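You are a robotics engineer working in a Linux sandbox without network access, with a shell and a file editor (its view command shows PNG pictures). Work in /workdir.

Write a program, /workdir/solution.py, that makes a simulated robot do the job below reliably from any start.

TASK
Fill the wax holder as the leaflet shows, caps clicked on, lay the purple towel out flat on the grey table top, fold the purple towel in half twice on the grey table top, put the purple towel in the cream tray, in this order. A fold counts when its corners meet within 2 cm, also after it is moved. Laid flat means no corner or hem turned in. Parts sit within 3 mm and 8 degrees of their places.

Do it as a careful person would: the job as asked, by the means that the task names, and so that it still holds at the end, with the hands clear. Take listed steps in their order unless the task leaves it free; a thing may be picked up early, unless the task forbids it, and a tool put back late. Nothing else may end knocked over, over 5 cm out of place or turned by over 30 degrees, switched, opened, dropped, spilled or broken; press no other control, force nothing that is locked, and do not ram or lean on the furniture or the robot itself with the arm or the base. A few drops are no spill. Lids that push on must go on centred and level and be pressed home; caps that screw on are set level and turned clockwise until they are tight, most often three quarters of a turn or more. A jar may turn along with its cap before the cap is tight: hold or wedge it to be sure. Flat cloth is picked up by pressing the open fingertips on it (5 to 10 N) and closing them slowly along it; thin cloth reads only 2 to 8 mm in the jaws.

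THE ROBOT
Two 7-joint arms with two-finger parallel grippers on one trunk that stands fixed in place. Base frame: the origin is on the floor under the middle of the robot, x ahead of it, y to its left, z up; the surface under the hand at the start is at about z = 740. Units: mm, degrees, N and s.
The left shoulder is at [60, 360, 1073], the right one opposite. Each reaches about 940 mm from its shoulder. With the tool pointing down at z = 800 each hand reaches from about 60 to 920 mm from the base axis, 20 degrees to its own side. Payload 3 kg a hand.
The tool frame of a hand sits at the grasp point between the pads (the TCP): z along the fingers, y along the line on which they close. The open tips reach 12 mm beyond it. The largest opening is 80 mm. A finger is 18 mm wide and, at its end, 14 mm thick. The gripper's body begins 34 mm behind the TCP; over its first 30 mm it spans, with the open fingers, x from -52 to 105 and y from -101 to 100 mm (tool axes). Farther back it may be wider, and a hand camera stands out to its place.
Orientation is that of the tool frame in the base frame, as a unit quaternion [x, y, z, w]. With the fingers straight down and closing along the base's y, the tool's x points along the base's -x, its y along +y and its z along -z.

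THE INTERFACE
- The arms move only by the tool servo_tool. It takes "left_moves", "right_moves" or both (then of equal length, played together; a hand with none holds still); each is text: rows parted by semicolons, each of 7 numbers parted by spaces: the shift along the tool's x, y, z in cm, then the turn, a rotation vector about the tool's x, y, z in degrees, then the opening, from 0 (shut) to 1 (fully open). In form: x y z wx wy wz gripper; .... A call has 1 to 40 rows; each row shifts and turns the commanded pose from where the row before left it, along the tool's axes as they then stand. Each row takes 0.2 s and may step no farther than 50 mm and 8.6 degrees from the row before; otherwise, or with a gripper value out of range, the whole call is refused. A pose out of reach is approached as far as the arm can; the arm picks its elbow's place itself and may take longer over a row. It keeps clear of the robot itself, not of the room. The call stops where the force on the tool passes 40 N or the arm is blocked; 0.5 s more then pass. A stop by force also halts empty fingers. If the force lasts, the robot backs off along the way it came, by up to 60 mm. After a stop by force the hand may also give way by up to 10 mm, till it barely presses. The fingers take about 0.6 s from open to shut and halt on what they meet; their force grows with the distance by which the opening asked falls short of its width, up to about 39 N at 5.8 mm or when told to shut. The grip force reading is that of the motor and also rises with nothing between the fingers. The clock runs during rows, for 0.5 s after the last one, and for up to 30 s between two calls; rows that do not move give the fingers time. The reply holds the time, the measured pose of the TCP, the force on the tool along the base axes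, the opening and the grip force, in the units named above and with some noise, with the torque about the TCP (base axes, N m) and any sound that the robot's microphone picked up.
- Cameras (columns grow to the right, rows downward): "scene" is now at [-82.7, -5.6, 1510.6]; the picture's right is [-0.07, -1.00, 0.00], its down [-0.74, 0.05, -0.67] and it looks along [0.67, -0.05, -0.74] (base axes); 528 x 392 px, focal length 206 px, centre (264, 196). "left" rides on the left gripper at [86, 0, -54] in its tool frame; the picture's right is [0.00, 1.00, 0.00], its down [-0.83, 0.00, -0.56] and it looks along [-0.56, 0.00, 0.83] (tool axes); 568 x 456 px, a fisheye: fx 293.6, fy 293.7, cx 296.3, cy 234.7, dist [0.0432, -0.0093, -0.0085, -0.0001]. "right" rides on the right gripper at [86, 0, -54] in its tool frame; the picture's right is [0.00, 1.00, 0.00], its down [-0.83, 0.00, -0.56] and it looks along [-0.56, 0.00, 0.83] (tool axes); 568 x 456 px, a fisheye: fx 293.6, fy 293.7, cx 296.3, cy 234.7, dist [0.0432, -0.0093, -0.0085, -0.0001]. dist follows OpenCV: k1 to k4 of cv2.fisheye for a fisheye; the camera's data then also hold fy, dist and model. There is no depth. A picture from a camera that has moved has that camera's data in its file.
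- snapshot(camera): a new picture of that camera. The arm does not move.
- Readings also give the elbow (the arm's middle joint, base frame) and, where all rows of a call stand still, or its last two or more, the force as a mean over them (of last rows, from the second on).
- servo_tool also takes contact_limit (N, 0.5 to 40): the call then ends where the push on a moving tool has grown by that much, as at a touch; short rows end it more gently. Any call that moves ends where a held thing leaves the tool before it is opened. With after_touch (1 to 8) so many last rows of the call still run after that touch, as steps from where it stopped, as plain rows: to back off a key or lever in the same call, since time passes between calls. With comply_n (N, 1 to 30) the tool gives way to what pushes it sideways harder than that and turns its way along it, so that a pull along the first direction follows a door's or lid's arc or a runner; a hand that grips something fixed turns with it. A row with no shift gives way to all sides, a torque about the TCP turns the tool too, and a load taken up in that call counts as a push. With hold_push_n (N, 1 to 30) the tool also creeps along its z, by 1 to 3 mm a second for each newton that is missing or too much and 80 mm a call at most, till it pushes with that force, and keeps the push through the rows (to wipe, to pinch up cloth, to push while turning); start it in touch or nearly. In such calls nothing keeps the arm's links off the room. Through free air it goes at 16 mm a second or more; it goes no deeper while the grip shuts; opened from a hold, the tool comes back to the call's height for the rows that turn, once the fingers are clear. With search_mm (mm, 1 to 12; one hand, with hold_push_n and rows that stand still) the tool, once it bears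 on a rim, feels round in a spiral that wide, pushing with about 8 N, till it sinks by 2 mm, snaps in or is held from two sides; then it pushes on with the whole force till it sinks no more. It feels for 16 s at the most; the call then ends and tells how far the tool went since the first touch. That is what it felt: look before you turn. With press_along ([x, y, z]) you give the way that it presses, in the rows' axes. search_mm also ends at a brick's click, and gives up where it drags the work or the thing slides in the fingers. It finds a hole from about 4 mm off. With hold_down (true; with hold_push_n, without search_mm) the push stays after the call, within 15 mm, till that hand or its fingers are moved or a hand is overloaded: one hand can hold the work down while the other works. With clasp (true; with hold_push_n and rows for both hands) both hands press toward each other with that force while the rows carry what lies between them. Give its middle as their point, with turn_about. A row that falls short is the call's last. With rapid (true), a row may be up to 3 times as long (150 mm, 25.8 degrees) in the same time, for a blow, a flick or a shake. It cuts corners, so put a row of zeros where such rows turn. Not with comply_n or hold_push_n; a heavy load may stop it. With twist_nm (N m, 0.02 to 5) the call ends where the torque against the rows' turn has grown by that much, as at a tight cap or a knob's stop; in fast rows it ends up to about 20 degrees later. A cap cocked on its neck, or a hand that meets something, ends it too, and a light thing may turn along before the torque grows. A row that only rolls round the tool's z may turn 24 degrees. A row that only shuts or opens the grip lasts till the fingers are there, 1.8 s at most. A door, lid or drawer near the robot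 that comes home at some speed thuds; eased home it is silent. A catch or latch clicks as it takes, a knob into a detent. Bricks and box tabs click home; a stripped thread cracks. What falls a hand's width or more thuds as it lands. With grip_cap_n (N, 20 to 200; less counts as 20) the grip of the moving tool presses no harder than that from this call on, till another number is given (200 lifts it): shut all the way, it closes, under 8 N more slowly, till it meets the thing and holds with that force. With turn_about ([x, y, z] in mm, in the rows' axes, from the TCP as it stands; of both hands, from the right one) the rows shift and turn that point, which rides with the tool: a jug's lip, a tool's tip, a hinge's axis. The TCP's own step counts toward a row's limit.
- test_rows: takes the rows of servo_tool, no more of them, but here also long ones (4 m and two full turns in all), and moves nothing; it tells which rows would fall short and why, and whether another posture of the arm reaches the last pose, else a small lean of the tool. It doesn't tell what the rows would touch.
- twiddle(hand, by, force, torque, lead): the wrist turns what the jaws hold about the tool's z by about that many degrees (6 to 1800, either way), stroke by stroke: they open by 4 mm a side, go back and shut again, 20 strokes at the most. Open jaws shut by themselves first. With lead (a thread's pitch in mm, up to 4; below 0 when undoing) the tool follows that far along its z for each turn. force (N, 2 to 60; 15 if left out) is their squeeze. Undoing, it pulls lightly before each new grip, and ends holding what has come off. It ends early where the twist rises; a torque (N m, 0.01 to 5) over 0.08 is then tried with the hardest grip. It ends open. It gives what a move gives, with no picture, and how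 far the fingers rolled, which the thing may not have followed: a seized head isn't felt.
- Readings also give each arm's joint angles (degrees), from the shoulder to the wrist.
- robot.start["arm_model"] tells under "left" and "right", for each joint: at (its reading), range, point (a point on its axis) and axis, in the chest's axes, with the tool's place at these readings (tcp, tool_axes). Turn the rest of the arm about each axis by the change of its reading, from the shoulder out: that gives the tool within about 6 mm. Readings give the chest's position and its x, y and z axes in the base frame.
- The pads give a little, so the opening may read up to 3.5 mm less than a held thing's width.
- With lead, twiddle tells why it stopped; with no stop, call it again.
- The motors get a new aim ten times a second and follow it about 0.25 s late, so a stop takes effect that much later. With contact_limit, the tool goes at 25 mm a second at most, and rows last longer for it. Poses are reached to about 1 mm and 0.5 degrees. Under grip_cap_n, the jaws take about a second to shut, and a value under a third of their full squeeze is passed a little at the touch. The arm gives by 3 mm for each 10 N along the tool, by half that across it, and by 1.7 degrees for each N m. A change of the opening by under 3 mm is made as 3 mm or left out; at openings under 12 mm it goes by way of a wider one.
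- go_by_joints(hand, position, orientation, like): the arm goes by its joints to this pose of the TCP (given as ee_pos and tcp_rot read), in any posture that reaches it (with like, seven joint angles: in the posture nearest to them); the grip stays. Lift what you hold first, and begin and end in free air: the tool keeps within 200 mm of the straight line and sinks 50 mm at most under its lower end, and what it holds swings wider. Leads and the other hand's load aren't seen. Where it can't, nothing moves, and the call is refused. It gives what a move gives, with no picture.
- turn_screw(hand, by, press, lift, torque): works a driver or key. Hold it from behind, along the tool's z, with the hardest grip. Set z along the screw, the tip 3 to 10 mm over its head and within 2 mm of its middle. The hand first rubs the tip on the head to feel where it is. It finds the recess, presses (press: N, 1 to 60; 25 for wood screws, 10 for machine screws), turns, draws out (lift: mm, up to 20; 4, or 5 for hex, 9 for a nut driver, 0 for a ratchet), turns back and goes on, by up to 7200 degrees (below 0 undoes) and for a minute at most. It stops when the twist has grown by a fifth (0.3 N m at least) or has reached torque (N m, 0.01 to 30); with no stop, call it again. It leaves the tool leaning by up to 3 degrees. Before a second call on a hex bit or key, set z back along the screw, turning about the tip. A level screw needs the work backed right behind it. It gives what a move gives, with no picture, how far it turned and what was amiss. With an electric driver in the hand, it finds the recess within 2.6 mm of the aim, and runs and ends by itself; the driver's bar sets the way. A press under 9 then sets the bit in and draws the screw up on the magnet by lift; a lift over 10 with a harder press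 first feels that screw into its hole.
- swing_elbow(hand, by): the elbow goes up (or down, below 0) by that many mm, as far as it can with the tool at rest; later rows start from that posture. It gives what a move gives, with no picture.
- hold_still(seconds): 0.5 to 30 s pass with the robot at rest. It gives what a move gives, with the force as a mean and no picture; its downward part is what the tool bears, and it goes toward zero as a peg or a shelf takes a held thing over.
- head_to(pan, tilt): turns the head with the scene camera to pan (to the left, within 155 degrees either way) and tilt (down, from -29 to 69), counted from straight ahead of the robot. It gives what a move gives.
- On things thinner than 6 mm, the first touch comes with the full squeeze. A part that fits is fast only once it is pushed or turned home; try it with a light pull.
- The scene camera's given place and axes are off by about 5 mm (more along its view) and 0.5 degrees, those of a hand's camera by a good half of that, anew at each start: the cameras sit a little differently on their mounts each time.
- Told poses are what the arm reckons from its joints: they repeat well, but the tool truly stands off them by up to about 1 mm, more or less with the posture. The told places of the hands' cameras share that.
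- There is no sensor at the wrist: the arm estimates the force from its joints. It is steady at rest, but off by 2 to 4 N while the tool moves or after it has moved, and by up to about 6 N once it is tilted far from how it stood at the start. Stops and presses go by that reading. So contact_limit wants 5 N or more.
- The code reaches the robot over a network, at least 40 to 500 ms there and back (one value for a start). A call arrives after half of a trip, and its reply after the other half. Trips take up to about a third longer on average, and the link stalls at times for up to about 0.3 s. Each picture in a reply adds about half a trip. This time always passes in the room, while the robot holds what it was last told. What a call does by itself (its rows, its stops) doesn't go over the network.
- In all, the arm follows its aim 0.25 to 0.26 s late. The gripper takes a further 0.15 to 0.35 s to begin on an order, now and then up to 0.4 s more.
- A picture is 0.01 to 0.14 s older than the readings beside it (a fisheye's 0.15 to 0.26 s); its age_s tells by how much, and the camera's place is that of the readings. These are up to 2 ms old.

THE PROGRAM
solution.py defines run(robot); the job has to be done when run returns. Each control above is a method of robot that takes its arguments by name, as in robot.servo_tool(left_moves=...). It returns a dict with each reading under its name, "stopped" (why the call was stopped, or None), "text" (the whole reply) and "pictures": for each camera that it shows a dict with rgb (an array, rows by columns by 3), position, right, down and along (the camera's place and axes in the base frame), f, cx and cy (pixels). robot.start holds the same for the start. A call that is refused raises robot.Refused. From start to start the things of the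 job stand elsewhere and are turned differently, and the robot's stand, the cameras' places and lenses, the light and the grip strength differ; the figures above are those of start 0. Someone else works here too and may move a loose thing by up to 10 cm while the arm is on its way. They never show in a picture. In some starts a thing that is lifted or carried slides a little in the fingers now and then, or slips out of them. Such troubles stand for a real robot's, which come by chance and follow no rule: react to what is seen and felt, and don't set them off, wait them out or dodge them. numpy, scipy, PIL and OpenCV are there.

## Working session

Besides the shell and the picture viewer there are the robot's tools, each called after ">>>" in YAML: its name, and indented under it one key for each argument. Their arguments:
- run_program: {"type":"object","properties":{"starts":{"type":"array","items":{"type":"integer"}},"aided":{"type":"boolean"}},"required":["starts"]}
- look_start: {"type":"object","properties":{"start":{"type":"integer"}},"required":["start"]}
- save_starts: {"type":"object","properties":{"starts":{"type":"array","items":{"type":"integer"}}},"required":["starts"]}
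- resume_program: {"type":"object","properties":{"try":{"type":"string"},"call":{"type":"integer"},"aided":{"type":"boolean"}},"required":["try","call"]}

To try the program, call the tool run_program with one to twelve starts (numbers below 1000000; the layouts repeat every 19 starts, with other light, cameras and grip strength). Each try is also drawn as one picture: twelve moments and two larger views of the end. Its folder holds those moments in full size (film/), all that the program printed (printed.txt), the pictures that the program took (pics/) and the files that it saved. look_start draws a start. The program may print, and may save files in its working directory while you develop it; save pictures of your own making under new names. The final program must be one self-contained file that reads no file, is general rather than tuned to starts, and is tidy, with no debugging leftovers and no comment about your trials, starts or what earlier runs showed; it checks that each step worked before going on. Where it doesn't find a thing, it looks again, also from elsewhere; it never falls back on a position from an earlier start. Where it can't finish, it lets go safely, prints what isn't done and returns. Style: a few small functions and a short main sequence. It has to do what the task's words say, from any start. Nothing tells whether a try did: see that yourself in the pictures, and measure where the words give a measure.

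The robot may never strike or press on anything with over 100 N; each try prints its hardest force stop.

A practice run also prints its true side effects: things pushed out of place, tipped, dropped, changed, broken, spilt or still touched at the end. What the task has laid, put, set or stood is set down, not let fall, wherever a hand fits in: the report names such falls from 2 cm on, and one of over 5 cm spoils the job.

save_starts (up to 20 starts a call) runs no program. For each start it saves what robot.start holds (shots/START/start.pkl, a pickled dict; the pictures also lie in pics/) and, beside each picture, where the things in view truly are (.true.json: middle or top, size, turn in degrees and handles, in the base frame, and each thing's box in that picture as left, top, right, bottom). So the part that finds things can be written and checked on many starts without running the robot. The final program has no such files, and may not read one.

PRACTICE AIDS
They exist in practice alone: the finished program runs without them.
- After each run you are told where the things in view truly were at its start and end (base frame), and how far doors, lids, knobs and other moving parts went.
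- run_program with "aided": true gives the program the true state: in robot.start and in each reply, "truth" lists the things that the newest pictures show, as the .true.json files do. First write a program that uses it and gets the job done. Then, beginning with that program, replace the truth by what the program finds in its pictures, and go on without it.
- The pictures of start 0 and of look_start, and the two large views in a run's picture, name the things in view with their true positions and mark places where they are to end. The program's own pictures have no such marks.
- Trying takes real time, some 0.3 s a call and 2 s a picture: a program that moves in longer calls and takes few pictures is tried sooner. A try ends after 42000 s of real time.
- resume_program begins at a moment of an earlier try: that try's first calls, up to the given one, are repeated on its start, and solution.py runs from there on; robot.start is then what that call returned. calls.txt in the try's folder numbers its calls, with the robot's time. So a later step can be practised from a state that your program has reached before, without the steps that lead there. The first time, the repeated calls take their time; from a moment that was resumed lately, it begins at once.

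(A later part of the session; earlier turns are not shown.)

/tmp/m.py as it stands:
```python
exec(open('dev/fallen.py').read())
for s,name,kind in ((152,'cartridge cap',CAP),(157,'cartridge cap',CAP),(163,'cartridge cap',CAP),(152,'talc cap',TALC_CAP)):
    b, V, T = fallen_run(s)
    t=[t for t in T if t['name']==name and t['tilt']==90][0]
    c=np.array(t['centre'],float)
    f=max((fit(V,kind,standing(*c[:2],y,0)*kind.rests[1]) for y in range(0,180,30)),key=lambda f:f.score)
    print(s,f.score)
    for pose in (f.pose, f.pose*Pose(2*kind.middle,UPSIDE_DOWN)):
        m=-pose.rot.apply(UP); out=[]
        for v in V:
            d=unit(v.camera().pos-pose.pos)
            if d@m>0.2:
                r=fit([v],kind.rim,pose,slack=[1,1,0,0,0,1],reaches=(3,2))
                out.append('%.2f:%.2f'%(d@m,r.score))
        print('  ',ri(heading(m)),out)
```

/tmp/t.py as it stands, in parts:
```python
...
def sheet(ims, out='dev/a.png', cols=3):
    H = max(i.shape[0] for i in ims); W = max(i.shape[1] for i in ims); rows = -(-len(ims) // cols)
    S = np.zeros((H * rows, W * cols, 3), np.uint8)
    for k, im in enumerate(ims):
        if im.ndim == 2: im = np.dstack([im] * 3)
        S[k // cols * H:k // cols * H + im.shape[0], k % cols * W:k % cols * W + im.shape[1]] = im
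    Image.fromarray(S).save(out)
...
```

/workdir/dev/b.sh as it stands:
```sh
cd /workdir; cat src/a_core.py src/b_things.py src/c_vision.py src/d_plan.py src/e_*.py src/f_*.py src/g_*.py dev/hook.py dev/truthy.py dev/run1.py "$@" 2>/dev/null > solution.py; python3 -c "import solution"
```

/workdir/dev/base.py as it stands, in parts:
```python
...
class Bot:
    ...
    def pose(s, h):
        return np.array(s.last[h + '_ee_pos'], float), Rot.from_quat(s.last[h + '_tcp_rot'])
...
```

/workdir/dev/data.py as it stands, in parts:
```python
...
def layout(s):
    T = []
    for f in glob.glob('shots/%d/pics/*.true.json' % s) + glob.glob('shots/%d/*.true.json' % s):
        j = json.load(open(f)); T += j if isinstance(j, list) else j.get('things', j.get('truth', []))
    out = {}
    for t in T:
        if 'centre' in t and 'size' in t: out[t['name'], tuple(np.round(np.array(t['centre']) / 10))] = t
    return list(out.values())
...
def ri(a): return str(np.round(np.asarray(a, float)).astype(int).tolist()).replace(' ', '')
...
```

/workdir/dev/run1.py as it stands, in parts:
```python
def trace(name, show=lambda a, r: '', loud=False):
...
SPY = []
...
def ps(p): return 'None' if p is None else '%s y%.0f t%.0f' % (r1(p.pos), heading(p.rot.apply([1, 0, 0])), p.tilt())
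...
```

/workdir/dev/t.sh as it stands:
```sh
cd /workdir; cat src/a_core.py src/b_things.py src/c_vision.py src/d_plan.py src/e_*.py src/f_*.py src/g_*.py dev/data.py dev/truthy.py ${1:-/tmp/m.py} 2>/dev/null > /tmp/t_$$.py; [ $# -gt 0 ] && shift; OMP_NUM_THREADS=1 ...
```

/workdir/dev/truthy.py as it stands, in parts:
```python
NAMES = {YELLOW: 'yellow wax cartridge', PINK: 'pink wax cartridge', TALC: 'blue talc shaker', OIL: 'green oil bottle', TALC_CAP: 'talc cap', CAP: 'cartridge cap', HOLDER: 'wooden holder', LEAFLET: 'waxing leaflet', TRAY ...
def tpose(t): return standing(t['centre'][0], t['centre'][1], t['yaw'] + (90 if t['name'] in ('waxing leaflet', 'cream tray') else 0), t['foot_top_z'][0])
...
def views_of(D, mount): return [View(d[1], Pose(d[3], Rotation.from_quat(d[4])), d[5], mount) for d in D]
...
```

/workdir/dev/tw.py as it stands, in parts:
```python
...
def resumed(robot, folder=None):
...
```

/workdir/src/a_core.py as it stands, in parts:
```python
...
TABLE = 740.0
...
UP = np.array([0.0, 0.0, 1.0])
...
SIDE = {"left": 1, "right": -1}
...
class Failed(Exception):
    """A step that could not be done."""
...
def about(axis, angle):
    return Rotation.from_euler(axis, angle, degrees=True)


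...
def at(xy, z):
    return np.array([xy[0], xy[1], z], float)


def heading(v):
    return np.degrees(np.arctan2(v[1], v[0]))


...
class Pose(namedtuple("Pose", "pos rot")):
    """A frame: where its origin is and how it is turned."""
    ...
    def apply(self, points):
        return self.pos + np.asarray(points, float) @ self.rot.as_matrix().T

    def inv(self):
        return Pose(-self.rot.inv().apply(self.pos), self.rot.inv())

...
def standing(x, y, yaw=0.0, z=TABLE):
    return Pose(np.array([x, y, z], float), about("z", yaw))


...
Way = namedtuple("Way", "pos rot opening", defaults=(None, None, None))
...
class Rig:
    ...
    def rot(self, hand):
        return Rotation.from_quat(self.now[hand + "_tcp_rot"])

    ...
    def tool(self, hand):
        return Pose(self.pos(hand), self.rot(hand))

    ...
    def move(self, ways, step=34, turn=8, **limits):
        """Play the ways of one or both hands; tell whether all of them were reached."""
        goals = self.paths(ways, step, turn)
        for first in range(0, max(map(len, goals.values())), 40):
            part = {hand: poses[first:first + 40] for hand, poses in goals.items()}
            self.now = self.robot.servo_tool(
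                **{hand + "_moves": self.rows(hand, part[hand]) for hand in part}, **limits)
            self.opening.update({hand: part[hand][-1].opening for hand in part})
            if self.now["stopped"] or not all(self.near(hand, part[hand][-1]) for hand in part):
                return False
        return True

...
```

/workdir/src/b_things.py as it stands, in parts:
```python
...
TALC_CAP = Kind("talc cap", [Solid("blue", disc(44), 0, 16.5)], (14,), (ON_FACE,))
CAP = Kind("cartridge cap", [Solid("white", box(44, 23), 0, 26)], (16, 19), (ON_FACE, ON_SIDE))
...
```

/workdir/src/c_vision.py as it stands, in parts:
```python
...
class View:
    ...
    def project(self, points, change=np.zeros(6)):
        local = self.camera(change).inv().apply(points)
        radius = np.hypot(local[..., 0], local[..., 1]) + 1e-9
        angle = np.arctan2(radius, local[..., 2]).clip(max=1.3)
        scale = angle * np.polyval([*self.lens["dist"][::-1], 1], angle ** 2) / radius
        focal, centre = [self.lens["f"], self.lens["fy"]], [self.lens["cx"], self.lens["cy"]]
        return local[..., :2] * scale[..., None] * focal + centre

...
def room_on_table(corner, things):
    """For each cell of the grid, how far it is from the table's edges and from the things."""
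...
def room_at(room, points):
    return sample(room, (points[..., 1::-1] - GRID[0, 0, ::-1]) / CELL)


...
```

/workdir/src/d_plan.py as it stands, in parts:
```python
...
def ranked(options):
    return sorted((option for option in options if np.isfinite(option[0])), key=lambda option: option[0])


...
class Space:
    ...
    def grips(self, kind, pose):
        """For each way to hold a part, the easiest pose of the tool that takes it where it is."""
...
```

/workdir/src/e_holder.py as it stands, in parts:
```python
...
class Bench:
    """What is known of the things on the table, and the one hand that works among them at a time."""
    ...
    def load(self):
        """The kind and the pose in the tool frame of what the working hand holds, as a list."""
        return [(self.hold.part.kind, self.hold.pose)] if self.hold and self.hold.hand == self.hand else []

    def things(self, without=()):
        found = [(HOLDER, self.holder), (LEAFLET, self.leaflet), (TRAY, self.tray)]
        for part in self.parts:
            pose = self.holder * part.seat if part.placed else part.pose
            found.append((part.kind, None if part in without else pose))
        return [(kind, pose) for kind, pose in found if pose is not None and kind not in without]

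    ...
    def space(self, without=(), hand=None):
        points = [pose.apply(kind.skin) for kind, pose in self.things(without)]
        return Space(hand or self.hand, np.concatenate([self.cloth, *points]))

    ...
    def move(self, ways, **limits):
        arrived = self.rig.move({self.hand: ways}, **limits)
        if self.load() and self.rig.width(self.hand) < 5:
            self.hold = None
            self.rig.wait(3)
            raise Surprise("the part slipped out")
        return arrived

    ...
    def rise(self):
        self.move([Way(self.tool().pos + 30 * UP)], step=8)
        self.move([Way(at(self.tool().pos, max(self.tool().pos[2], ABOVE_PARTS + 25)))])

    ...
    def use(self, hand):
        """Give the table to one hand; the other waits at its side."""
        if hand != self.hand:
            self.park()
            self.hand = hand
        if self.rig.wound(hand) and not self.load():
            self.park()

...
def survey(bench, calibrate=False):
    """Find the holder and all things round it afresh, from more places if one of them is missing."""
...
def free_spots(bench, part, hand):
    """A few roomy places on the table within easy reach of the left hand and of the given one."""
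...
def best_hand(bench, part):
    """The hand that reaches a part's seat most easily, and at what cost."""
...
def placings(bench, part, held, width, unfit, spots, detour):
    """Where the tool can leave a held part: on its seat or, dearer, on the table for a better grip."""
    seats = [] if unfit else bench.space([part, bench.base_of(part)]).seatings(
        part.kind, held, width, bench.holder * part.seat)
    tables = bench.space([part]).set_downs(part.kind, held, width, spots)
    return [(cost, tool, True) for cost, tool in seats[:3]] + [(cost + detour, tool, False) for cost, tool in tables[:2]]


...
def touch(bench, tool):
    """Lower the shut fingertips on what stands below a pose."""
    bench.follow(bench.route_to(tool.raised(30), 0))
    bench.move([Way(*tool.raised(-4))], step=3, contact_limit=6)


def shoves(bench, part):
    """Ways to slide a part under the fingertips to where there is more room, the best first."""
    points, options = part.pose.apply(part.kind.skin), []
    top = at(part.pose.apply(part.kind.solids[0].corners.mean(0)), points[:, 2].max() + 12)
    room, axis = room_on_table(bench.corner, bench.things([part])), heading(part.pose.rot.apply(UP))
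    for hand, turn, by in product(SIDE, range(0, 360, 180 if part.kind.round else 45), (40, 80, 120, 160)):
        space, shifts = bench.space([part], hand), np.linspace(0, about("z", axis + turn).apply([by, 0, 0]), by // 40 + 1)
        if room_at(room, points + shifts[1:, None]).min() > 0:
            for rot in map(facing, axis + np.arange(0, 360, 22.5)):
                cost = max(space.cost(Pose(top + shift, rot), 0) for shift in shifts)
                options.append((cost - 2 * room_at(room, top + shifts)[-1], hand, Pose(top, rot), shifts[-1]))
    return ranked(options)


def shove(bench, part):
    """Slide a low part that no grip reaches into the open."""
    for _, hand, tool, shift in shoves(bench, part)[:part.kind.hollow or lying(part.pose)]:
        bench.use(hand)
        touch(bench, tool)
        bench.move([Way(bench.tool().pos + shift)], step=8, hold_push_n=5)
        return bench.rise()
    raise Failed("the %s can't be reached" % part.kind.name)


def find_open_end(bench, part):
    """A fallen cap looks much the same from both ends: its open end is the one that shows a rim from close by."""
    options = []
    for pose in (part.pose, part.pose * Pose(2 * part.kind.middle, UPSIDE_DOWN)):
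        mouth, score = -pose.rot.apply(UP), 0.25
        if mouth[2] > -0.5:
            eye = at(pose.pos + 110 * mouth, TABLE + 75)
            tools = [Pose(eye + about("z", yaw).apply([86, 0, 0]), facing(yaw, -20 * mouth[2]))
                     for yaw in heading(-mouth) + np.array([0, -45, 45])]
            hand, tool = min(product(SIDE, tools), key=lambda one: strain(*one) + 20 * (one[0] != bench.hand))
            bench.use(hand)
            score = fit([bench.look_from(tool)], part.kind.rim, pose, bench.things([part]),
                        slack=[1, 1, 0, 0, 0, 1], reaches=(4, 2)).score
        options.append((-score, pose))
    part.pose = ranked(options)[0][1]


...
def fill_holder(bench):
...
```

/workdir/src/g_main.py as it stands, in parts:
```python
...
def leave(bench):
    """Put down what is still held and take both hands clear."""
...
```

```bash
cd /workdir; cat > dev/p3.py <<'E'
import time
def bench_of(s):
    T = layout(s); b = Bench(None)
    by = lambda n: [t for t in T if t['name'] == n]
    b.holder = tpose(by('wooden holder')[0])
    lf = by('waxing leaflet'); b.leaflet = tpose(lf[0]) if lf else None
    caps = by('cartridge cap')
    for p in b.parts:
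        l = by(NAMES[p.kind]) if p.kind is not CAP else caps
        p.pose = tpose(l.pop(0)) if l else None
    A = {t['name']: t for f in glob.glob('shots/%d/pics/*.true.json' % s) for t in json.load(open(f))['things']}
    top = A['grey table top']['top']; b.corner = np.array([top[0] - 365, top[1] + 690.])
    return b
def reachable(b, part):
    least, seater = best_hand(b, part); spots = free_spots(b, part, seater)
    for hand in SIDE:
        for grip in ranked(b.space([part], hand).grips(part.kind, part.pose)):
            if placings(b, part, grip.tool.inv() * part.pose, grip.width, grip.unfit, spots, 0): return True
    return False
rng = np.random.default_rng(int(sys.argv[1])); t0 = time.time(); res = []
while time.time() - t0 < float(sys.argv[2]):
    s = rng.integers(19); b = bench_of(s); k = rng.integers(7); part = b.parts[k]
    if part.pose is None: continue
    for p in b.parts[:k]: p.placed = True
    u = rng.choice([0, 0, rng.uniform()]); c = (part.pose.pos * (1 - u) + b.holder.pos * u)[:2] + rng.normal(0, 55, 2)
    part.pose = standing(*c, rng.uniform(0, 360), 0) * part.kind.rests[1]
    room = room_on_table(b.corner, b.things([part]))
    if room_at(room, part.pose.apply(part.kind.skin)).min() <= 0: continue
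    n = 0; r = 'ok'
    while not reachable(b, part):
        o = shoves(b, part)
        if not o or n == 3: r = 'stuck'; break
        part.pose = Pose(part.pose.pos + o[0][3], part.pose.rot); n += 1
    res.append((r, n))
    if n or r != 'ok': print(s, part.kind.name, ri(c), ri(heading(part.pose.rot.apply(UP))), r, n, ri(part.pose.pos))
from collections import Counter; print(Counter(res))
E
(sh dev/t.sh dev/p3.py 1 100 > /tmp/o1 &  sh dev/t.sh dev/p3.py 2 100 > /tmp/o2; wait); cat /tmp/o1 /tmp/o2
```

```text
8 oil bottle [715,525] 62 stuck 3 [682,460,756]
14 talc shaker [811,86] 11 stuck 3 [736,72,762]
15 talc shaker [540,409] 152 ok 1 [643,356,762]
8 pink cartridge [722,41] -2 stuck 3 [800,-264,751]
4 yellow cartridge [598,48] 121 ok 1 [707,-132,751]
8 cartridge cap [781,446] -50 stuck 3 [804,482,752]
6 yellow cartridge [504,350] 118 ok 1 [598,343,751]
5 yellow cartridge [585,144] 99 ok 2 [695,140,751]
0 yellow cartridge [727,57] 69 ok 1 [653,-139,751]
7 pink cartridge [616,197] 41 ok 1 [566,5,751]
15 yellow cartridge [610,186] 128 ok 1 [621,-12,751]
15 pink cartridge [638,188] 101 ok 1 [677,-18,751]
1 cartridge cap [825,272] -60 stuck 3 [785,55,752]
8 cartridge cap [942,284] -66 stuck 0 [937,296,752]
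0 yellow cartridge [738,110] 117 ok 1 [713,-87,751]
9 talc shaker [786,406] 19 stuck 3 [790,408,762]
7 oil bottle [886,259] -117 stuck 0 [902,288,756]
8 oil bottle [687,458] 64 stuck 3 [690,465,756]
7 pink cartridge [566,202] 10 ok 1 [545,36,751]
3 cartridge cap [868,149] -72 stuck 0 [864,162,752]
7 oil bottle [841,343] 9 ok 1 [651,311,756]
18 talc shaker [633,409] -137 ok 1 [776,543,762]
15 yellow cartridge [611,145] 110 ok 1 [683,-52,751]
16 pink cartridge [730,150] 157 ok 1 [822,20,751]
10 pink cartridge [794,40] -13 stuck 0 [745,51,751]
12 cartridge cap [826,335] 51 ok 1 [694,427,752]
8 cartridge cap [787,346] -149 ok 1 [827,469,752]
10 talc cap [897,94] -165 stuck 0 [905,96,762]
8 cartridge cap [869,239] -114 stuck 0 [874,251,751]
11 cartridge cap [664,321] -155 ok 1 [826,274,752]
3 oil bottle [656,506] -121 ok 2 [715,603,756]
2 yellow cartridge [534,54] 49 ok 1 [397,-105,751]
6 cartridge cap [497,364] -105 ok 1 [581,239,751]
0 yellow cartridge [757,95] 146 ok 1 [708,-65,751]
6 talc shaker [340,571] -116 ok 1 [392,675,762]
18 oil bottle [719,244] 147 stuck 3 [713,248,756]
16 pink cartridge [748,165] 24 stuck 3 [750,35,751]
1 pink cartridge [691,247] -95 ok 1 [773,206,751]
4 cartridge cap [735,178] -177 ok 1 [755,19,752]
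3 talc shaker [762,175] -68 stuck 3 [779,134,762]
16 talc cap [650,390] 156 ok 1 [803,320,762]
18 oil bottle [656,274] -107 ok 2 [746,573,756]
1 cartridge cap [860,380] -24 stuck 0 [848,385,752]
4 talc shaker [933,38] 19 stuck 0 [899,26,762]
4 cartridge cap [808,124] -43 ok 1 [691,15,752]
11 yellow cartridge [723,285] -125 ok 1 [781,169,751]
5 talc shaker [417,181] -34 ok 2 [354,224,762]
10 oil bottle [661,297] -166 stuck 3 [654,295,756]
11 cartridge cap [768,236] -69 ok 2 [756,26,752]
18 talc cap [615,362] -64 ok 1 [682,226,762]
10 talc shaker [810,202] 86 stuck 3 [811,206,762]
7 oil bottle [942,255] -136 stuck 0 [966,278,756]
14 pink cartridge [850,192] 20 stuck 0 [803,175,751]
8 yellow cartridge [760,199] -175 stuck 3 [890,210,751]
15 pink cartridge [614,246] 175 ok 1 [766,118,751]
6 oil bottle [495,358] 143 stuck 3 [553,314,756]
8 oil bottle [831,516] 88 stuck 3 [828,443,756]
9 pink cartridge [781,396] -9 stuck 3 [788,326,751]
10 oil bottle [676,363] -141 ok 1 [826,484,756]
8 cartridge cap [960,196] -57 stuck 0 [953,207,752]
3 pink cartridge [552,420] 37 stuck 3 [488,423,751]
1 cartridge cap [792,365] 113 ok 1 [842,465,752]
0 cartridge cap [497,209] -38 ok 1 [612,118,751]
12 yellow cartridge [535,268] -71 ok 3 [463,525,751]
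5 talc cap [883,264] -123 stuck 0 [888,271,762]
Counter({('ok', 0): 129, ('ok', 1): 30, ('stuck', 3): 17, ('stuck', 0): 12, ('ok', 2): 5, ('ok', 3): 1})
1 talc cap [881,188] -76 stuck 0 [879,196,762]
14 oil bottle [638,429] -150 stuck 3 [735,485,756]
9 cartridge cap [648,271] -103 ok 1 [807,248,752]
2 pink cartridge [511,386] -153 ok 1 [699,480,751]
8 talc shaker [667,367] 115 stuck 3 [632,444,762]
13 pink cartridge [674,190] 162 ok 1 [873,125,751]
4 talc shaker [810,-1] -33 stuck 0 [780,18,762]
7 cartridge cap [730,343] -25 ok 1 [773,198,752]
14 talc shaker [799,13] 36 stuck 0 [770,-8,762]
2 yellow cartridge [584,27] 172 ok 1 [507,-77,751]
10 oil bottle [707,253] 138 stuck 3 [761,204,756]
15 pink cartridge [679,220] 58 ok 1 [689,22,751]
2 pink cartridge [524,285] -108 ok 1 [575,351,751]
14 talc shaker [613,172] 8 stuck 3 [736,189,762]
5 oil bottle [510,124] 143 ok 2 [601,56,756]
11 yellow cartridge [781,247] -179 ok 1 [833,88,751]
6 yellow cartridge [500,417] 147 ok 2 [787,556,751]
7 oil bottle [846,318] -40 stuck 3 [760,390,756]
9 talc cap [657,231] -122 ok 1 [576,103,762]
11 talc shaker [475,567] -79 stuck 3 [476,562,762]
15 pink cartridge [807,219] 98 ok 1 [717,42,751]
17 pink cartridge [750,195] 123 ok 1 [743,-4,751]
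17 pink cartridge [703,248] 139 ok 1 [861,109,751]
16 pink cartridge [719,161] -38 stuck 3 [735,-244,751]
6 yellow cartridge [517,400] 153 ok 2 [636,372,751]
11 talc cap [788,364] -23 ok 1 [817,352,762]
8 cartridge cap [929,283] 123 stuck 0 [936,273,752]
17 yellow cartridge [532,445] -93 stuck 3 [562,466,751]
16 yellow cartridge [673,-39] 59 ok 1 [687,-237,751]
10 yellow cartridge [696,184] 60 ok 1 [591,3,751]
8 yellow cartridge [809,212] -173 stuck 3 [819,213,751]
3 talc cap [820,372] -35 stuck 3 [846,354,762]
0 yellow cartridge [754,112] -4 ok 1 [583,11,751]
12 cartridge cap [538,267] 157 ok 1 [612,409,751]
16 pink cartridge [758,139] 128 ok 1 [771,-59,751]
7 oil bottle [698,613] -125 stuck 0 [717,640,756]
18 talc shaker [662,331] 179 stuck 3 [738,330,762]
8 cartridge cap [987,265] 114 stuck 0 [992,253,751]
9 oil bottle [661,421] 178 ok 1 [854,413,756]
8 oil bottle [808,503] 126 stuck 3 [850,444,756]
0 talc shaker [688,159] 142 ok 1 [748,112,762]
2 oil bottle [388,538] -154 stuck 3 [382,534,756]
7 yellow cartridge [529,301] -60 stuck 0 [503,344,751]
12 yellow cartridge [576,304] -90 ok 1 [464,468,751]
2 pink cartridge [496,303] -165 ok 1 [622,337,751]
8 oil bottle [826,435] -67 stuck 3 [798,502,756]
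18 talc cap [619,261] -108 stuck 0 [622,269,762]
10 oil bottle [644,327] -144 ok 1 [801,439,756]
1 pink cartridge [626,300] 10 stuck 3 [645,-89,751]
8 cartridge cap [857,267] -70 stuck 0 [852,279,752]
18 oil bottle [754,274] -56 ok 1 [645,433,756]
8 talc shaker [581,466] -82 stuck 3 [570,541,762]
8 cartridge cap [938,248] -52 stuck 0 [930,258,751]
16 talc cap [527,235] -103 ok 1 [502,126,762]
14 pink cartridge [781,215] 122 stuck 3 [842,194,751]
14 talc cap [937,472] -79 stuck 0 [935,480,762]
4 cartridge cap [828,269] -42 stuck 3 [813,398,752]
12 cartridge cap [718,302] -45 ok 1 [596,425,752]
5 oil bottle [648,205] 166 ok 2 [758,178,756]
13 yellow cartridge [806,387] -160 ok 1 [891,417,751]
1 talc shaker [611,230] 149 ok 1 [778,128,762]
4 talc shaker [939,150] -131 stuck 0 [962,177,762]
16 talc shaker [651,319] -95 ok 3 [670,554,762]
4 talc shaker [809,140] 33 stuck 0 [779,121,762]
Counter({('ok', 0): 148, ('ok', 1): 28, ('stuck', 3): 18, ('stuck', 0): 13, ('ok', 2): 4, ('ok', 3): 1})
```

```bash
cd /workdir; python3 - <<'E'
H = 'src/e_holder.py'
s = open(H).read(); i = s.index('def shoves'); j = s.index('def find_open_end')
s = s[:i] + '''def shoves(bench, part):
    """Ways to slide a low part under the fingertips to where it can be gripped, the best first."""
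    points, options = part.pose.apply(part.kind.skin), []
    top = at(part.pose.apply(part.kind.solids[0].corners.mean(0)), points[:, 2].max() + 12)
    room, axis = room_on_table(bench.corner, bench.things([part])), heading(part.pose.rot.apply(UP))
    for hand, turn, by in product(SIDE, range(0, 360, 180 if part.kind.round else 45), (40, 100, 160)):
        space, shifts = bench.space([part], hand), np.linspace(0, about("z", axis + turn).apply([by, 0, 0]), by // 30 + 1)
        if top[2] < TABLE + 60 and room_at(room, points + shifts[1:, None]).min() > 0:
            for cost, rot in ranked((max(space.cost(Pose(top + shift, rot), 0) for shift in shifts), rot)
                                    for rot in map(facing, axis + np.arange(0, 360, 22.5)))[:1]:
                grips = space.grips(part.kind, Pose(part.pose.pos + shifts[-1], part.pose.rot))
                cost += min([grip.cost for grip in grips] + [500]) - 2 * room_at(room, top + shifts)[-1].clip(max=110)
                options.append((cost, hand, Pose(top, rot), shifts[-1]))
    return ranked(options)


def shove(bench, part):
    for _, hand, tool, shift in shoves(bench, part)[:1]:
        bench.use(hand)
        touch(bench, tool)
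        bench.move([Way(bench.tool().pos + shift)], step=8, hold_push_n=5)
        return bench.rise()
    raise Failed("the %s can't be reached" % part.kind.name)


''' + s[j:]
open(H, 'w').write(s)
s = open('dev/p3.py').read()
s = s.replace("if not o or n == 3: r = 'stuck'; break", """if not o or n == 3:
            near = [p for p in b.parts if p is not part and not p.placed and p.pose is not None and np.linalg.norm(p.pose.pos - part.pose.apply(part.kind.middle)) < 160]
            if near and r == 'ok':
                for p in near: p.pose = None
                r = 'cleared'; n = 0; continue
            r = 'stuck'; break""").replace("if n or r != 'ok'", "if r != 'ok'")
open('dev/p3.py', 'w').write(s)
E
(sh dev/t.sh dev/p3.py 1 100 > /tmp/o1 &  sh dev/t.sh dev/p3.py 2 100 > /tmp/o2; wait); cat /tmp/o1 /tmp/o2
```

```text
8 oil bottle [715,525] 62 stuck 3 [654,407,756]
8 cartridge cap [942,284] -66 stuck 0 [937,296,752]
7 oil bottle [886,259] -117 stuck 0 [902,288,756]
8 oil bottle [687,458] 64 stuck 3 [690,465,756]
3 cartridge cap [868,149] -72 stuck 0 [864,162,752]
10 pink cartridge [794,40] -13 stuck 0 [745,51,751]
10 talc cap [897,94] -165 stuck 0 [905,96,762]
8 cartridge cap [869,239] -114 stuck 0 [874,251,751]
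3 talc shaker [762,175] -68 stuck 3 [771,153,762]
1 cartridge cap [860,380] -24 stuck 0 [848,385,752]
4 talc shaker [933,38] 19 stuck 0 [899,26,762]
10 talc shaker [810,202] 86 cleared 0 [811,206,762]
7 oil bottle [942,255] -136 stuck 0 [966,278,756]
14 pink cartridge [850,192] 20 stuck 0 [803,175,751]
8 oil bottle [831,516] 88 cleared 0 [819,123,756]
9 pink cartridge [781,396] -9 stuck 3 [748,430,751]
8 cartridge cap [960,196] -57 stuck 0 [953,207,752]
5 talc cap [883,264] -123 stuck 0 [888,271,762]
Counter({('ok', 0): 143, ('ok', 1): 45, ('stuck', 0): 12, ('stuck', 3): 4, ('ok', 2): 2, ('cleared', 0): 2})
1 talc cap [881,188] -76 stuck 0 [879,196,762]
8 talc shaker [667,367] 115 stuck 3 [615,480,762]
4 talc shaker [810,-1] -33 stuck 0 [780,18,762]
14 talc shaker [799,13] 36 stuck 0 [770,-8,762]
7 oil bottle [846,318] -40 stuck 3 [821,339,756]
8 cartridge cap [929,283] 123 stuck 0 [936,273,752]
3 talc cap [820,372] -35 stuck 3 [813,377,762]
7 oil bottle [698,613] -125 stuck 0 [717,640,756]
8 cartridge cap [987,265] 114 stuck 0 [992,253,751]
8 oil bottle [808,503] 126 stuck 3 [804,509,756]
7 yellow cartridge [529,301] -60 cleared 1 [514,383,751]
8 oil bottle [826,435] -67 stuck 3 [775,557,756]
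18 talc cap [619,261] -108 stuck 0 [622,269,762]
8 cartridge cap [857,267] -70 stuck 0 [852,279,752]
8 talc shaker [581,466] -82 stuck 3 [570,541,762]
8 cartridge cap [938,248] -52 stuck 0 [930,258,751]
14 talc cap [937,472] -79 stuck 0 [935,480,762]
4 talc shaker [939,150] -131 stuck 0 [962,177,762]
4 talc shaker [809,140] 33 cleared 1 [644,34,762]
18 pink cartridge [684,304] -157 cleared 1 [829,192,751]
10 talc shaker [688,211] 150 cleared 0 [754,174,762]
Counter({('ok', 0): 160, ('ok', 1): 46, ('stuck', 0): 11, ('stuck', 3): 6, ('cleared', 1): 3, ('ok', 2): 2, ('cleared', 0): 1})
```

```bash
cd /workdir; cat > dev/x10.py <<'E'
trace('find_open_end', lambda a, r: ps(a[1].pose), True); trace('shove', loud=True); trace('shoves', lambda a, r: [(ri(o[0]), o[1], ps(o[2]), ri(o[3])) for o in r[:1]], True)
_pu = pick_up; DONE = []
def pick_up(bench, part):
    if part.kind is TALC_CAP and not DONE: DONE.append(1); find_open_end(bench, part)
    print(' pick', part.kind.name, ps(part.pose), 'call', SPY[0].n); _pu(bench, part)
def run(robot):
    bench = resumed(robot); bench.hand = 'left'
    for p in bench.parts: p.placed, p.snapped = False, not p.kind.hollow
    try: survey(bench); fill_holder(bench); print('filled')
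    except (Failed, Surprise) as e: print(repr(e))
    leave(bench)
E
sh dev/b.sh dev/tw.py dev/fl.py dev/x10.py; python3 -c "
import pickle
for s in (152,157,163,165): print(s, pickle.load(open('runs/048_start%d/state.pkl'%s,'rb'))[5])"; tail -2 runs/048_start157/calls.txt | cut -c1-100
```

```text
152 144
157 139
163 139
165 141
138 265.8 s hold_still
139 266.1 s snapshot
```

>>> resume_program:
  try: "048_start157"
  call: 139
  aided: true

```text
start 157: the program ran to its end; ended at 1979 s after 837 calls; force stops 0; side effects: none; picture: runs/073_start157/film.png
truly, at the start (base frame, mm): wooden holder middle [491.0, 291.0, 757.0], turned -64.0 degrees; yellow wax cartridge middle [608.0, 157.0, 800.0], turned -6.0 degrees; pink wax cartridge middle [742.0, 61.0, 800.0], turned -97.0 degrees; green oil bottle middle [549.0, 69.0, 788.0], turned 17.0 degrees; blue talc shaker middle [415.0, 141.0, 780.0], turned -137.0 degrees; cartridge cap middle [674.0, 78.0, 753.0], turned -85.0 degrees; cartridge cap middle [629.0, 361.0, 753.0], turned 85.0 degrees; talc cap middle [809.0, 328.0, 748.0], turned -159.0 degrees; purple towel middle [550.0, -185.0, 767.0], its own corners [[502.0, -264.0, 743.0], [585.0, -186.0, 743.0], [636.0, -62.0, 755.0], [418.0, -161.0, 745.0]], 26% lying open; grey table top top [710.0, -150.0, 740.0], turned -90.0 degrees; cream tray inside top [515.0, -485.0, 744.0], turned -90.0 degrees
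truly, at the end (base frame, mm): wooden holder middle [491.0, 290.0, 757.0], turned -64.0 degrees; yellow wax cartridge middle [504.0, 337.0, 806.0], turned 117.0 degrees; pink wax cartridge middle [537.0, 273.0, 806.0], turned -64.0 degrees; green oil bottle middle [452.0, 311.0, 794.0], turned 124.0 degrees; blue talc shaker middle [484.0, 246.0, 786.0], turned 2.0 degrees; cartridge cap middle [504.0, 337.0, 859.0], turned -63.0 degrees; cartridge cap middle [537.0, 273.0, 859.0], turned 117.0 degrees; talc cap middle [484.0, 246.0, 825.0], turned 137.0 degrees; purple towel middle [550.0, -185.0, 767.0], its own corners [[502.0, -264.0, 743.0], [585.0, -186.0, 743.0], [636.0, -62.0, 755.0], [418.0, -161.0, 745.0]], 26% lying open; grey table top top [710.0, -150.0, 740.0], turned -90.0 degrees; cream tray inside top [515.0, -485.0, 744.0], turned -90.0 degrees; cream tray middle [515.0, -485.0, 754.0], turned -90.0 degrees
 pick yellow cartridge [741.5,420.7,761.7] y171 t90 call 24
 pick pink cartridge [679.0,61.7,751.3] y89 t90 call 47
  shoves [('335', 'left', '[729.1,61.1,774.6] y157 t180', '[1,100,0]')]
  shove 
looking again: the pink cartridge had to be moved
 pick pink cartridge [680.6,159.9,751.3] y89 t90 call 78
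  shoves [('-54', 'left', '[730.7,159.1,774.6] y134 t180', '[-160,3,0]')]
  shove 
looking again: the pink cartridge had to be moved
 pick pink cartridge [522.8,163.6,751.3] y89 t90 call 109
 pick pink cartridge [647.7,428.8,740.0] y46 t0 call 150
looking again: the part slipped out
 pick pink cartridge [655.1,403.5,751.3] y-39 t90 call 187
  shoves [('-99', 'left', '[623.4,364.6,774.6] y28 t180', '[63,78,0]')]
  shove 
looking again: the pink cartridge had to be moved
 pick pink cartridge [717.7,480.9,751.3] y-39 t90 call 216
looking again: the part slipped out
 pick pink cartridge [713.4,427.8,761.7] y171 t90 call 253
 pick talc shaker [451.4,24.6,740.0] y8 t0 call 275
 pick oil bottle [399.9,-10.3,756.4] y25 t90 call 297
  shoves [('-17', 'left', '[413.5,-40.1,784.9] y115 t180', '[-42,91,0]')]
  shove 
looking again: the oil bottle had to be moved
 pick oil bottle [360.8,77.7,756.4] y24 t90 call 328
looking again: the hand did not arrive
  find_open_end [799.0,464.0,756.5] y-0 t180
 pick talc cap [799.0,464.0,756.5] y-0 t180 call 447
  find_open_end [617.6,441.7,756.5] y-4 t180
 pick talc cap [617.6,441.7,756.5] y-4 t180 call 491
  find_open_end [607.1,443.8,756.5] y5 t180
 pick talc cap [607.1,443.8,756.5] y5 t180 call 535
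  find_open_end [602.6,446.3,756.5] y2 t180
 pick talc cap [602.6,446.3,756.5] y2 t180 call 581
looking again: the talc cap is not where it was
  find_open_end [510.1,457.6,756.5] y-2 t180
 pick talc cap [510.1,457.6,756.5] y-2 t180 call 614
  find_open_end [675.8,447.0,762.0] y-134 t90
 pick talc cap [675.8,447.0,762.0] y-134 t90 call 661
 pick cartridge cap [658.4,81.2,740.0] y59 t0 call 700
  find_open_end [673.3,275.0,751.5] y-66 t90
 pick cartridge cap [673.3,275.0,751.5] y-66 t90 call 729
looking again: the hand did not arrive
  find_open_end [673.3,275.0,751.5] y-66 t90
 pick cartridge cap [673.3,275.0,751.5] y-66 t90 call 766
  find_open_end [736.2,373.3,740.0] y45 t0
 pick cartridge cap [736.2,373.3,740.0] y45 t0 call 810
filled
```

```bash
cd /workdir; L=runs/073_start157/log.txt; f() { sed -n "/^$1 /,/^$2 /p" $L | grep -v "snapshot\|hold_still\|# search\|best_hand" | sed -E "s/'press_along': [^]]*]//; s/servo_tool//; s/; the commanded pose is now the measured one//" | cut -c1-210; }; f 326 345; echo ...; f 447 462; echo ...; f 729 738; echo ...; f 150 163; grep "fit rim" $L
```

```text
326  {} | l n15 [799.4,149.9,1059.9] F[0.7,0.5,-0.3] w79.9/0.0 j[4,51,25,47,-19,86,2] t992.1 []
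   # look d086
329 test_rows {} tNone ['every row is in reach']
   # choose_grip 7.1s oil bottle c70 [397.7,-6.6,757.4] y114 t150 side 0
330  {} | l n25 [398.5,-6.8,801.3] F[0.6,-0.8,1.0] w33.7/0.1 j[15,40,37,112,-32,70,6] t1008.8 []
   # look d087
   # fit oil bottle -> [359.5,77.1,756.4] y25 t90 d[-1.3,-0.5,0.0] sc 0.60 n88
333  {'contact_limit': 8} | l n3 [398.7,-6.2,756.8] F[-0.6,-1.6,1.1] w33.7/0.0 j[17,45,34,110,-35,67,8] t1013.1 []
334  {} | l n1 [398.8,-6.1,757.0] F[-0.3,-1.6,1.1] w19.7/42.2 j[17,45,34,110,-35,67,8] t1014.4 []
   # look d088
   # fit oil bottle -> [359.7,77.6,756.8] y25 t90 d[-0.4,0.1,0.3] sc 0.43 n85
   # pick_up 18.2s 
337 test_rows {} tNone ['every row is in reach']
338  {} | l n31 [451.4,311.5,1014.0] F[1.2,-2.6,1.0] w19.7/42.6 j[-29,-42,49,167,-64,23,118] t1023.4 []
   # look d089
   # slide_of 0.1s [0.0,-0.0,0.1]
   # fit holder -> [491.6,290.3,740.0] y-64 t0 d[0.0,0.0,0.0] sc 0.00 n0
341  {} | l n10 [451.3,311.1,1014.1] F[1.0,-2.5,0.6] w19.7/42.5 j[-29,-42,49,166,-64,23,118] t1026.0 ["left hand out of reach, approached as far as the arm can: row 1 (row 1: the arm would meet the robot's body
   # lower_in RAISED Surprise('the hand did not arrive')
   # put_down RAISED Surprise('the hand did not arrive')
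342  {} | l n20 [540.3,330.2,1060.0] F[-0.1,0.4,-1.1] w19.7/42.1 j[2,-2,1,120,1,77,3] t1030.8 []
   # look d090
345  {} | l n10 [719.6,380.4,1058.7] F[-0.8,0.2,-1.6] w19.7/41.5 j[-1,28,-1,80,0,83,-2] t1035.1 []
...
   # look d118
   # fit rim -> [798.2,463.3,756.5] y-0 t180 d[-0.8,-0.7,0.0] sc 0.98 n64
   # find_open_end 10.2s [799.0,464.0,756.5] y-0 t180
448 test_rows {} tNone ['every row is in reach']
   # choose_grip 2.1s talc cap c35 [799.0,464.0,756.9] y150 t160 side 0
449  {} | l n27 [799.9,464.1,786.7] F[2.2,1.0,0.2] w58.0/0.0 j[-13,52,5,88,21,27,-59] t1207.3 []
   # look d119
   # fit talc cap -> [799.7,462.2,756.5] y-0 t180 d[0.7,-1.8,0.0] sc 0.79 n74
452  {'contact_limit': 8} | l n2 [799.4,461.8,757.1] F[1.7,0.5,1.2] w58.0/0.0 j[-13,56,5,86,21,25,-59] t1210.9 []
453  {} | l n1 [799.3,461.9,756.6] F[1.7,0.4,0.9] w43.4/42.2 j[-13,56,5,86,21,25,-59] t1212.7 []
   # look d120
   # fit talc cap -> [799.6,461.9,757.2] y-0 t180 d[0.2,0.1,0.7] sc 0.78 n72
   # pick_up 13.5s 
456 test_rows {} tNone ['every row is in reach']
457  {} | l n23 [644.9,422.3,941.8] F[-1.4,-1.9,2.6] w43.4/42.3 j[14,44,-10,78,-28,104,-37] t1220.1 []
   # look d121
   # slide_of 0.1s [0.0,-0.0,-0.6]
460  {} | l n9 [645.2,423.6,789.9] F[-1.0,-1.5,0.6] w43.4/41.8 j[12,60,-9,74,-26,94,-31] t1224.4 []
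461  {'contact_limit': 6} | l n10 [644.6,423.5,762.6] F[-1.2,-0.8,2.4] w43.4/41.7 j[11,63,-9,72,-26,93,-31] t1227.3 ["stopped in row 10 (left hand): the force on the tool changed by as much as was asked; the co
462  {} | l n1 [644.5,423.5,762.5] F[-1.3,-1.0,2.0] w64.4/0.1 j[11,63,-9,72,-26,93,-31] t1228.6 []
...
   # look d193
   # fit rim -> [674.3,275.6,751.5] y-66 t90 d[1.0,0.6,0.0] sc 0.48 n34
   # find_open_end 8.0s [673.3,275.0,751.5] y-66 t90
730 test_rows {} tNone ['every row is in reach']
   # choose_grip 1.3s cartridge cap c114 [682.4,279.1,757.4] y24 t150 side 1
731  {} | l n30 [683.0,279.7,793.1] F[1.9,-0.8,0.2] w58.0/0.0 j[5,36,-1,114,-79,13,-76] t1763.1 []
   # look d194
   # fit cartridge cap -> [672.4,274.4,751.5] y-66 t90 d[-0.9,-0.6,0.0] sc 0.67 n36
734  {'contact_limit': 8} | l n3 [684.2,276.0,770.1] F[1.1,0.9,-0.1] w58.0/0.0 j[7,40,-3,112,-85,12,-69] t1767.0 ['the left forearm leant on something, up to 25 N', 'stopped in row 3 (left hand): the arm was bl
   # pick_up RAISED Surprise('the hand did not arrive')
735  {} | l n38 [540.3,330.9,1059.9] F[4.3,-1.6,-0.4] w79.9/0.0 j[-8,-2,12,120,1,77,2] t1775.3 ['the left forearm leant on something, up to 9 N']
   # look d195
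738  {} | l n10 [719.8,380.7,1059.3] F[1.0,-0.3,-0.3] w79.9/0.0 j[-8,28,9,80,-4,83,1] t1779.6 []
...
   # look d040
   # put_down 64.7s 
151  {} | l n18 [478.6,519.1,1060.0] F[0.8,-2.3,-1.9] w79.9/0.2 j[-83,-31,57,137,28,65,-43] t615.2 []
152 go_by_joints {'hand': 'left', 'position': [478.6, 519.1, 1060.0], 'like': [0, 0, 0, 130, 0, 55, 0], 'orientation': [-0.0029999835001361243, 0.9999945000453748, -0.0009999945000453748, -0.0009999945000453748
153 test_rows {} tNone ['every row is in reach']
   # choose_grip 14.6s pink cartridge c7 [647.7,428.8,833.0] y-134 t175 side 0
154  {} | l n16 [648.4,430.0,890.4] F[0.4,-1.3,-1.3] w36.5/0.0 j[-2,23,-5,115,7,46,33] t623.3 []
   # look d041
   # fit pink cartridge -> [647.9,428.9,740.0] y45 t0 d[0.1,0.1,0.0] sc 0.87 n132
157  {'contact_limit': 8} | l n3 [647.8,428.5,833.1] F[1.1,-0.5,1.4] w36.5/0.1 j[-3,29,-4,115,8,40,32] t628.3 []
158  {} | l n1 [647.8,428.6,833.1] F[1.1,-0.5,1.4] w23.0/42.4 j[-3,29,-4,115,8,40,32] t629.6 []
   # look d042
   # fit pink cartridge -> [647.9,428.7,740.1] y45 t0 d[-0.3,0.1,0.1] sc 0.65 n112
   # pick_up 27.2s 
161 test_rows {} tNone ['every row is in reach']
162  {} | l n23 [647.4,428.2,935.8] F[0.3,-1.1,-1.4] w0.0/29.2 j[-2,19,-6,114,6,52,34] t633.0 ['stopped in row 4 (left hand): the held thing left the tool']
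   # fit rim -> [798.2,463.3,756.5] y-0 t180 d[-0.8,-0.7,0.0] sc 0.98 n64
   # fit rim -> [617.0,441.3,756.5] y-4 t180 d[-0.6,-0.4,0.0] sc 0.98 n64
   # fit rim -> [606.3,443.5,756.5] y5 t180 d[-0.8,-0.4,0.0] sc 0.97 n64
   # fit rim -> [602.0,445.9,756.5] y2 t180 d[-0.7,-0.4,0.0] sc 0.97 n64
   # fit rim -> [509.5,457.5,756.5] y-2 t180 d[-0.6,-0.1,0.0] sc 0.48 n64
   # fit rim -> [675.7,447.0,762.0] y-134 t90 d[-0.1,0.0,0.0] sc 0.01 n64
   # fit rim -> [664.1,458.6,762.0] y-134 t90 d[0.0,0.0,0.0] sc 0.00 n64
   # fit rim -> [697.0,285.7,751.5] y-66 t90 d[0.0,0.0,0.0] sc 0.00 n34
   # fit rim -> [674.3,275.6,751.5] y-66 t90 d[1.0,0.6,0.0] sc 0.48 n34
   # fit rim -> [697.0,285.7,751.5] y-66 t90 d[0.0,0.0,0.0] sc 0.00 n34
   # fit rim -> [674.4,275.6,751.5] y-66 t90 d[1.1,0.6,0.0] sc 0.54 n34
   # fit rim -> [736.2,373.3,766.0] y45 t180 d[0.0,0.0,0.0] sc 0.00 n34
```

```bash
cd /workdir; L=runs/073_start157/log.txt; f() { sed -n "/^$1 /,/^$2 /p" $L | grep -v "snapshot\|hold_still\|# search\|best_hand\|# look" | sed -E "s/'press_along': [^]]*]//; s/servo_tool//; s/; the commanded pose is now the measured one//" | cut -c1-170; }; grep "^341 " $L | cut -c100-600; f 366 446 | grep -v "fit holder\|^[0-9]*  {} " ; sed -n "/^655 /,/^662 /p" $L | grep "look d"
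```

```text
18] t1026.0 ["left hand out of reach, approached as far as the arm can: row 1 (row 1: the arm would meet the robot's body; short by 14.0 mm and 0.0 degrees)"]
381 test_rows {} tNone ['every row is in reach']
   # slide_of 0.1s [0.3,0.0,0.2]
389  {'contact_limit': 9} | l n12 [451.5,311.6,866.0] F[0.5,-1.2,2.3] w19.6/42.2 j[-63,-66,104,168,-18,-8,113] t1127.2 ["stopped in row 4 (left hand): the force on the to
   # slide_of 0.1s [-0.3,0.0,-0.2]
397  {'contact_limit': 9} | l n12 [451.1,311.0,866.2] F[0.4,-0.9,2.1] w19.6/42.3 j[-63,-66,105,168,-17,-8,112] t1135.7 ["stopped in row 4 (left hand): the force on the to
   # slide_of 0.1s [-0.4,0.0,-0.2]
405  {'contact_limit': 9} | l n12 [450.1,309.4,865.7] F[2.2,-1.5,1.9] w19.6/41.8 j[-63,-66,105,168,-16,-8,112] t1143.9 ["stopped in row 3 (left hand): the force on the to
   # slide_of 0.1s [-0.0,0.0,-0.3]
413  {'contact_limit': 9} | l n12 [451.8,311.7,866.4] F[1.7,-1.3,2.5] w19.6/42.0 j[-63,-66,106,168,-15,-9,111] t1152.4 ["stopped in row 4 (left hand): the force on the to
   # slide_of 0.1s [-0.5,-0.0,-0.3]
421  {'contact_limit': 9} | l n12 [451.8,309.3,866.3] F[1.2,-0.5,3.5] w19.6/42.2 j[-63,-66,106,168,-14,-8,110] t1160.8 ["stopped in row 4 (left hand): the force on the to
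   # slide_of 0.1s [-0.5,-0.0,-0.3]
429  {'contact_limit': 9} | l n12 [450.6,311.3,865.9] F[2.4,-1.7,1.6] w19.6/42.8 j[-63,-66,106,168,-14,-8,109] t1169.1 ["stopped in row 4 (left hand): the force on the to
   # slide_of 0.1s [-0.4,-0.0,-0.3]
437  {'contact_limit': 9} | l n12 [449.1,308.4,840.0] F[1.1,-1.7,3.5] w19.6/42.1 j[-65,-68,111,166,-11,-9,112] t1179.4 ["stopped in row 12 (left hand): the force on the t
   # lower_in 75.3s 
   # fit oil bottle -> [451.7,311.5,745.6] y-64 t0 d[0.0,0.3,-0.4] sc 0.55 n59
   # on_its_seat 0.0s True
   # put_down 99.5s 
444 go_by_joints {'hand': 'left', 'position': [480.1, 520.2, 1060.4], 'like': [0, 0, 0, 130, 0, 55, 0], 'orientation': [-0.0029999670005444903, 0.9999890001814967, -0.001
   # look d175
   # look d176
   # look d177
```

```bash
cd /workdir; cat > /tmp/m.py <<'E'
ims=[]
for k,c in ((176,(670,452,762)),(177,(670,452,762)),(192,(685,280,751)),(193,(685,280,751))):
    d=pickle.load(open('runs/073_start157/d%03d.pkl'%k,'rb')); v=views_of([d],d[6])[0]
    p=v.project(np.array([c],float))[0]
    im=cv2.getRectSubPix(v.rgb,(130,130),tuple(map(float,p)))
    ims.append(cv2.resize((1.5*im).clip(0,255).astype(np.uint8),None,fx=2,fy=2,interpolation=cv2.INTER_CUBIC)[::-1,::-1].copy())
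sheet(ims,cols=4)
E
sh dev/t.sh
```

```text
(no output)
```

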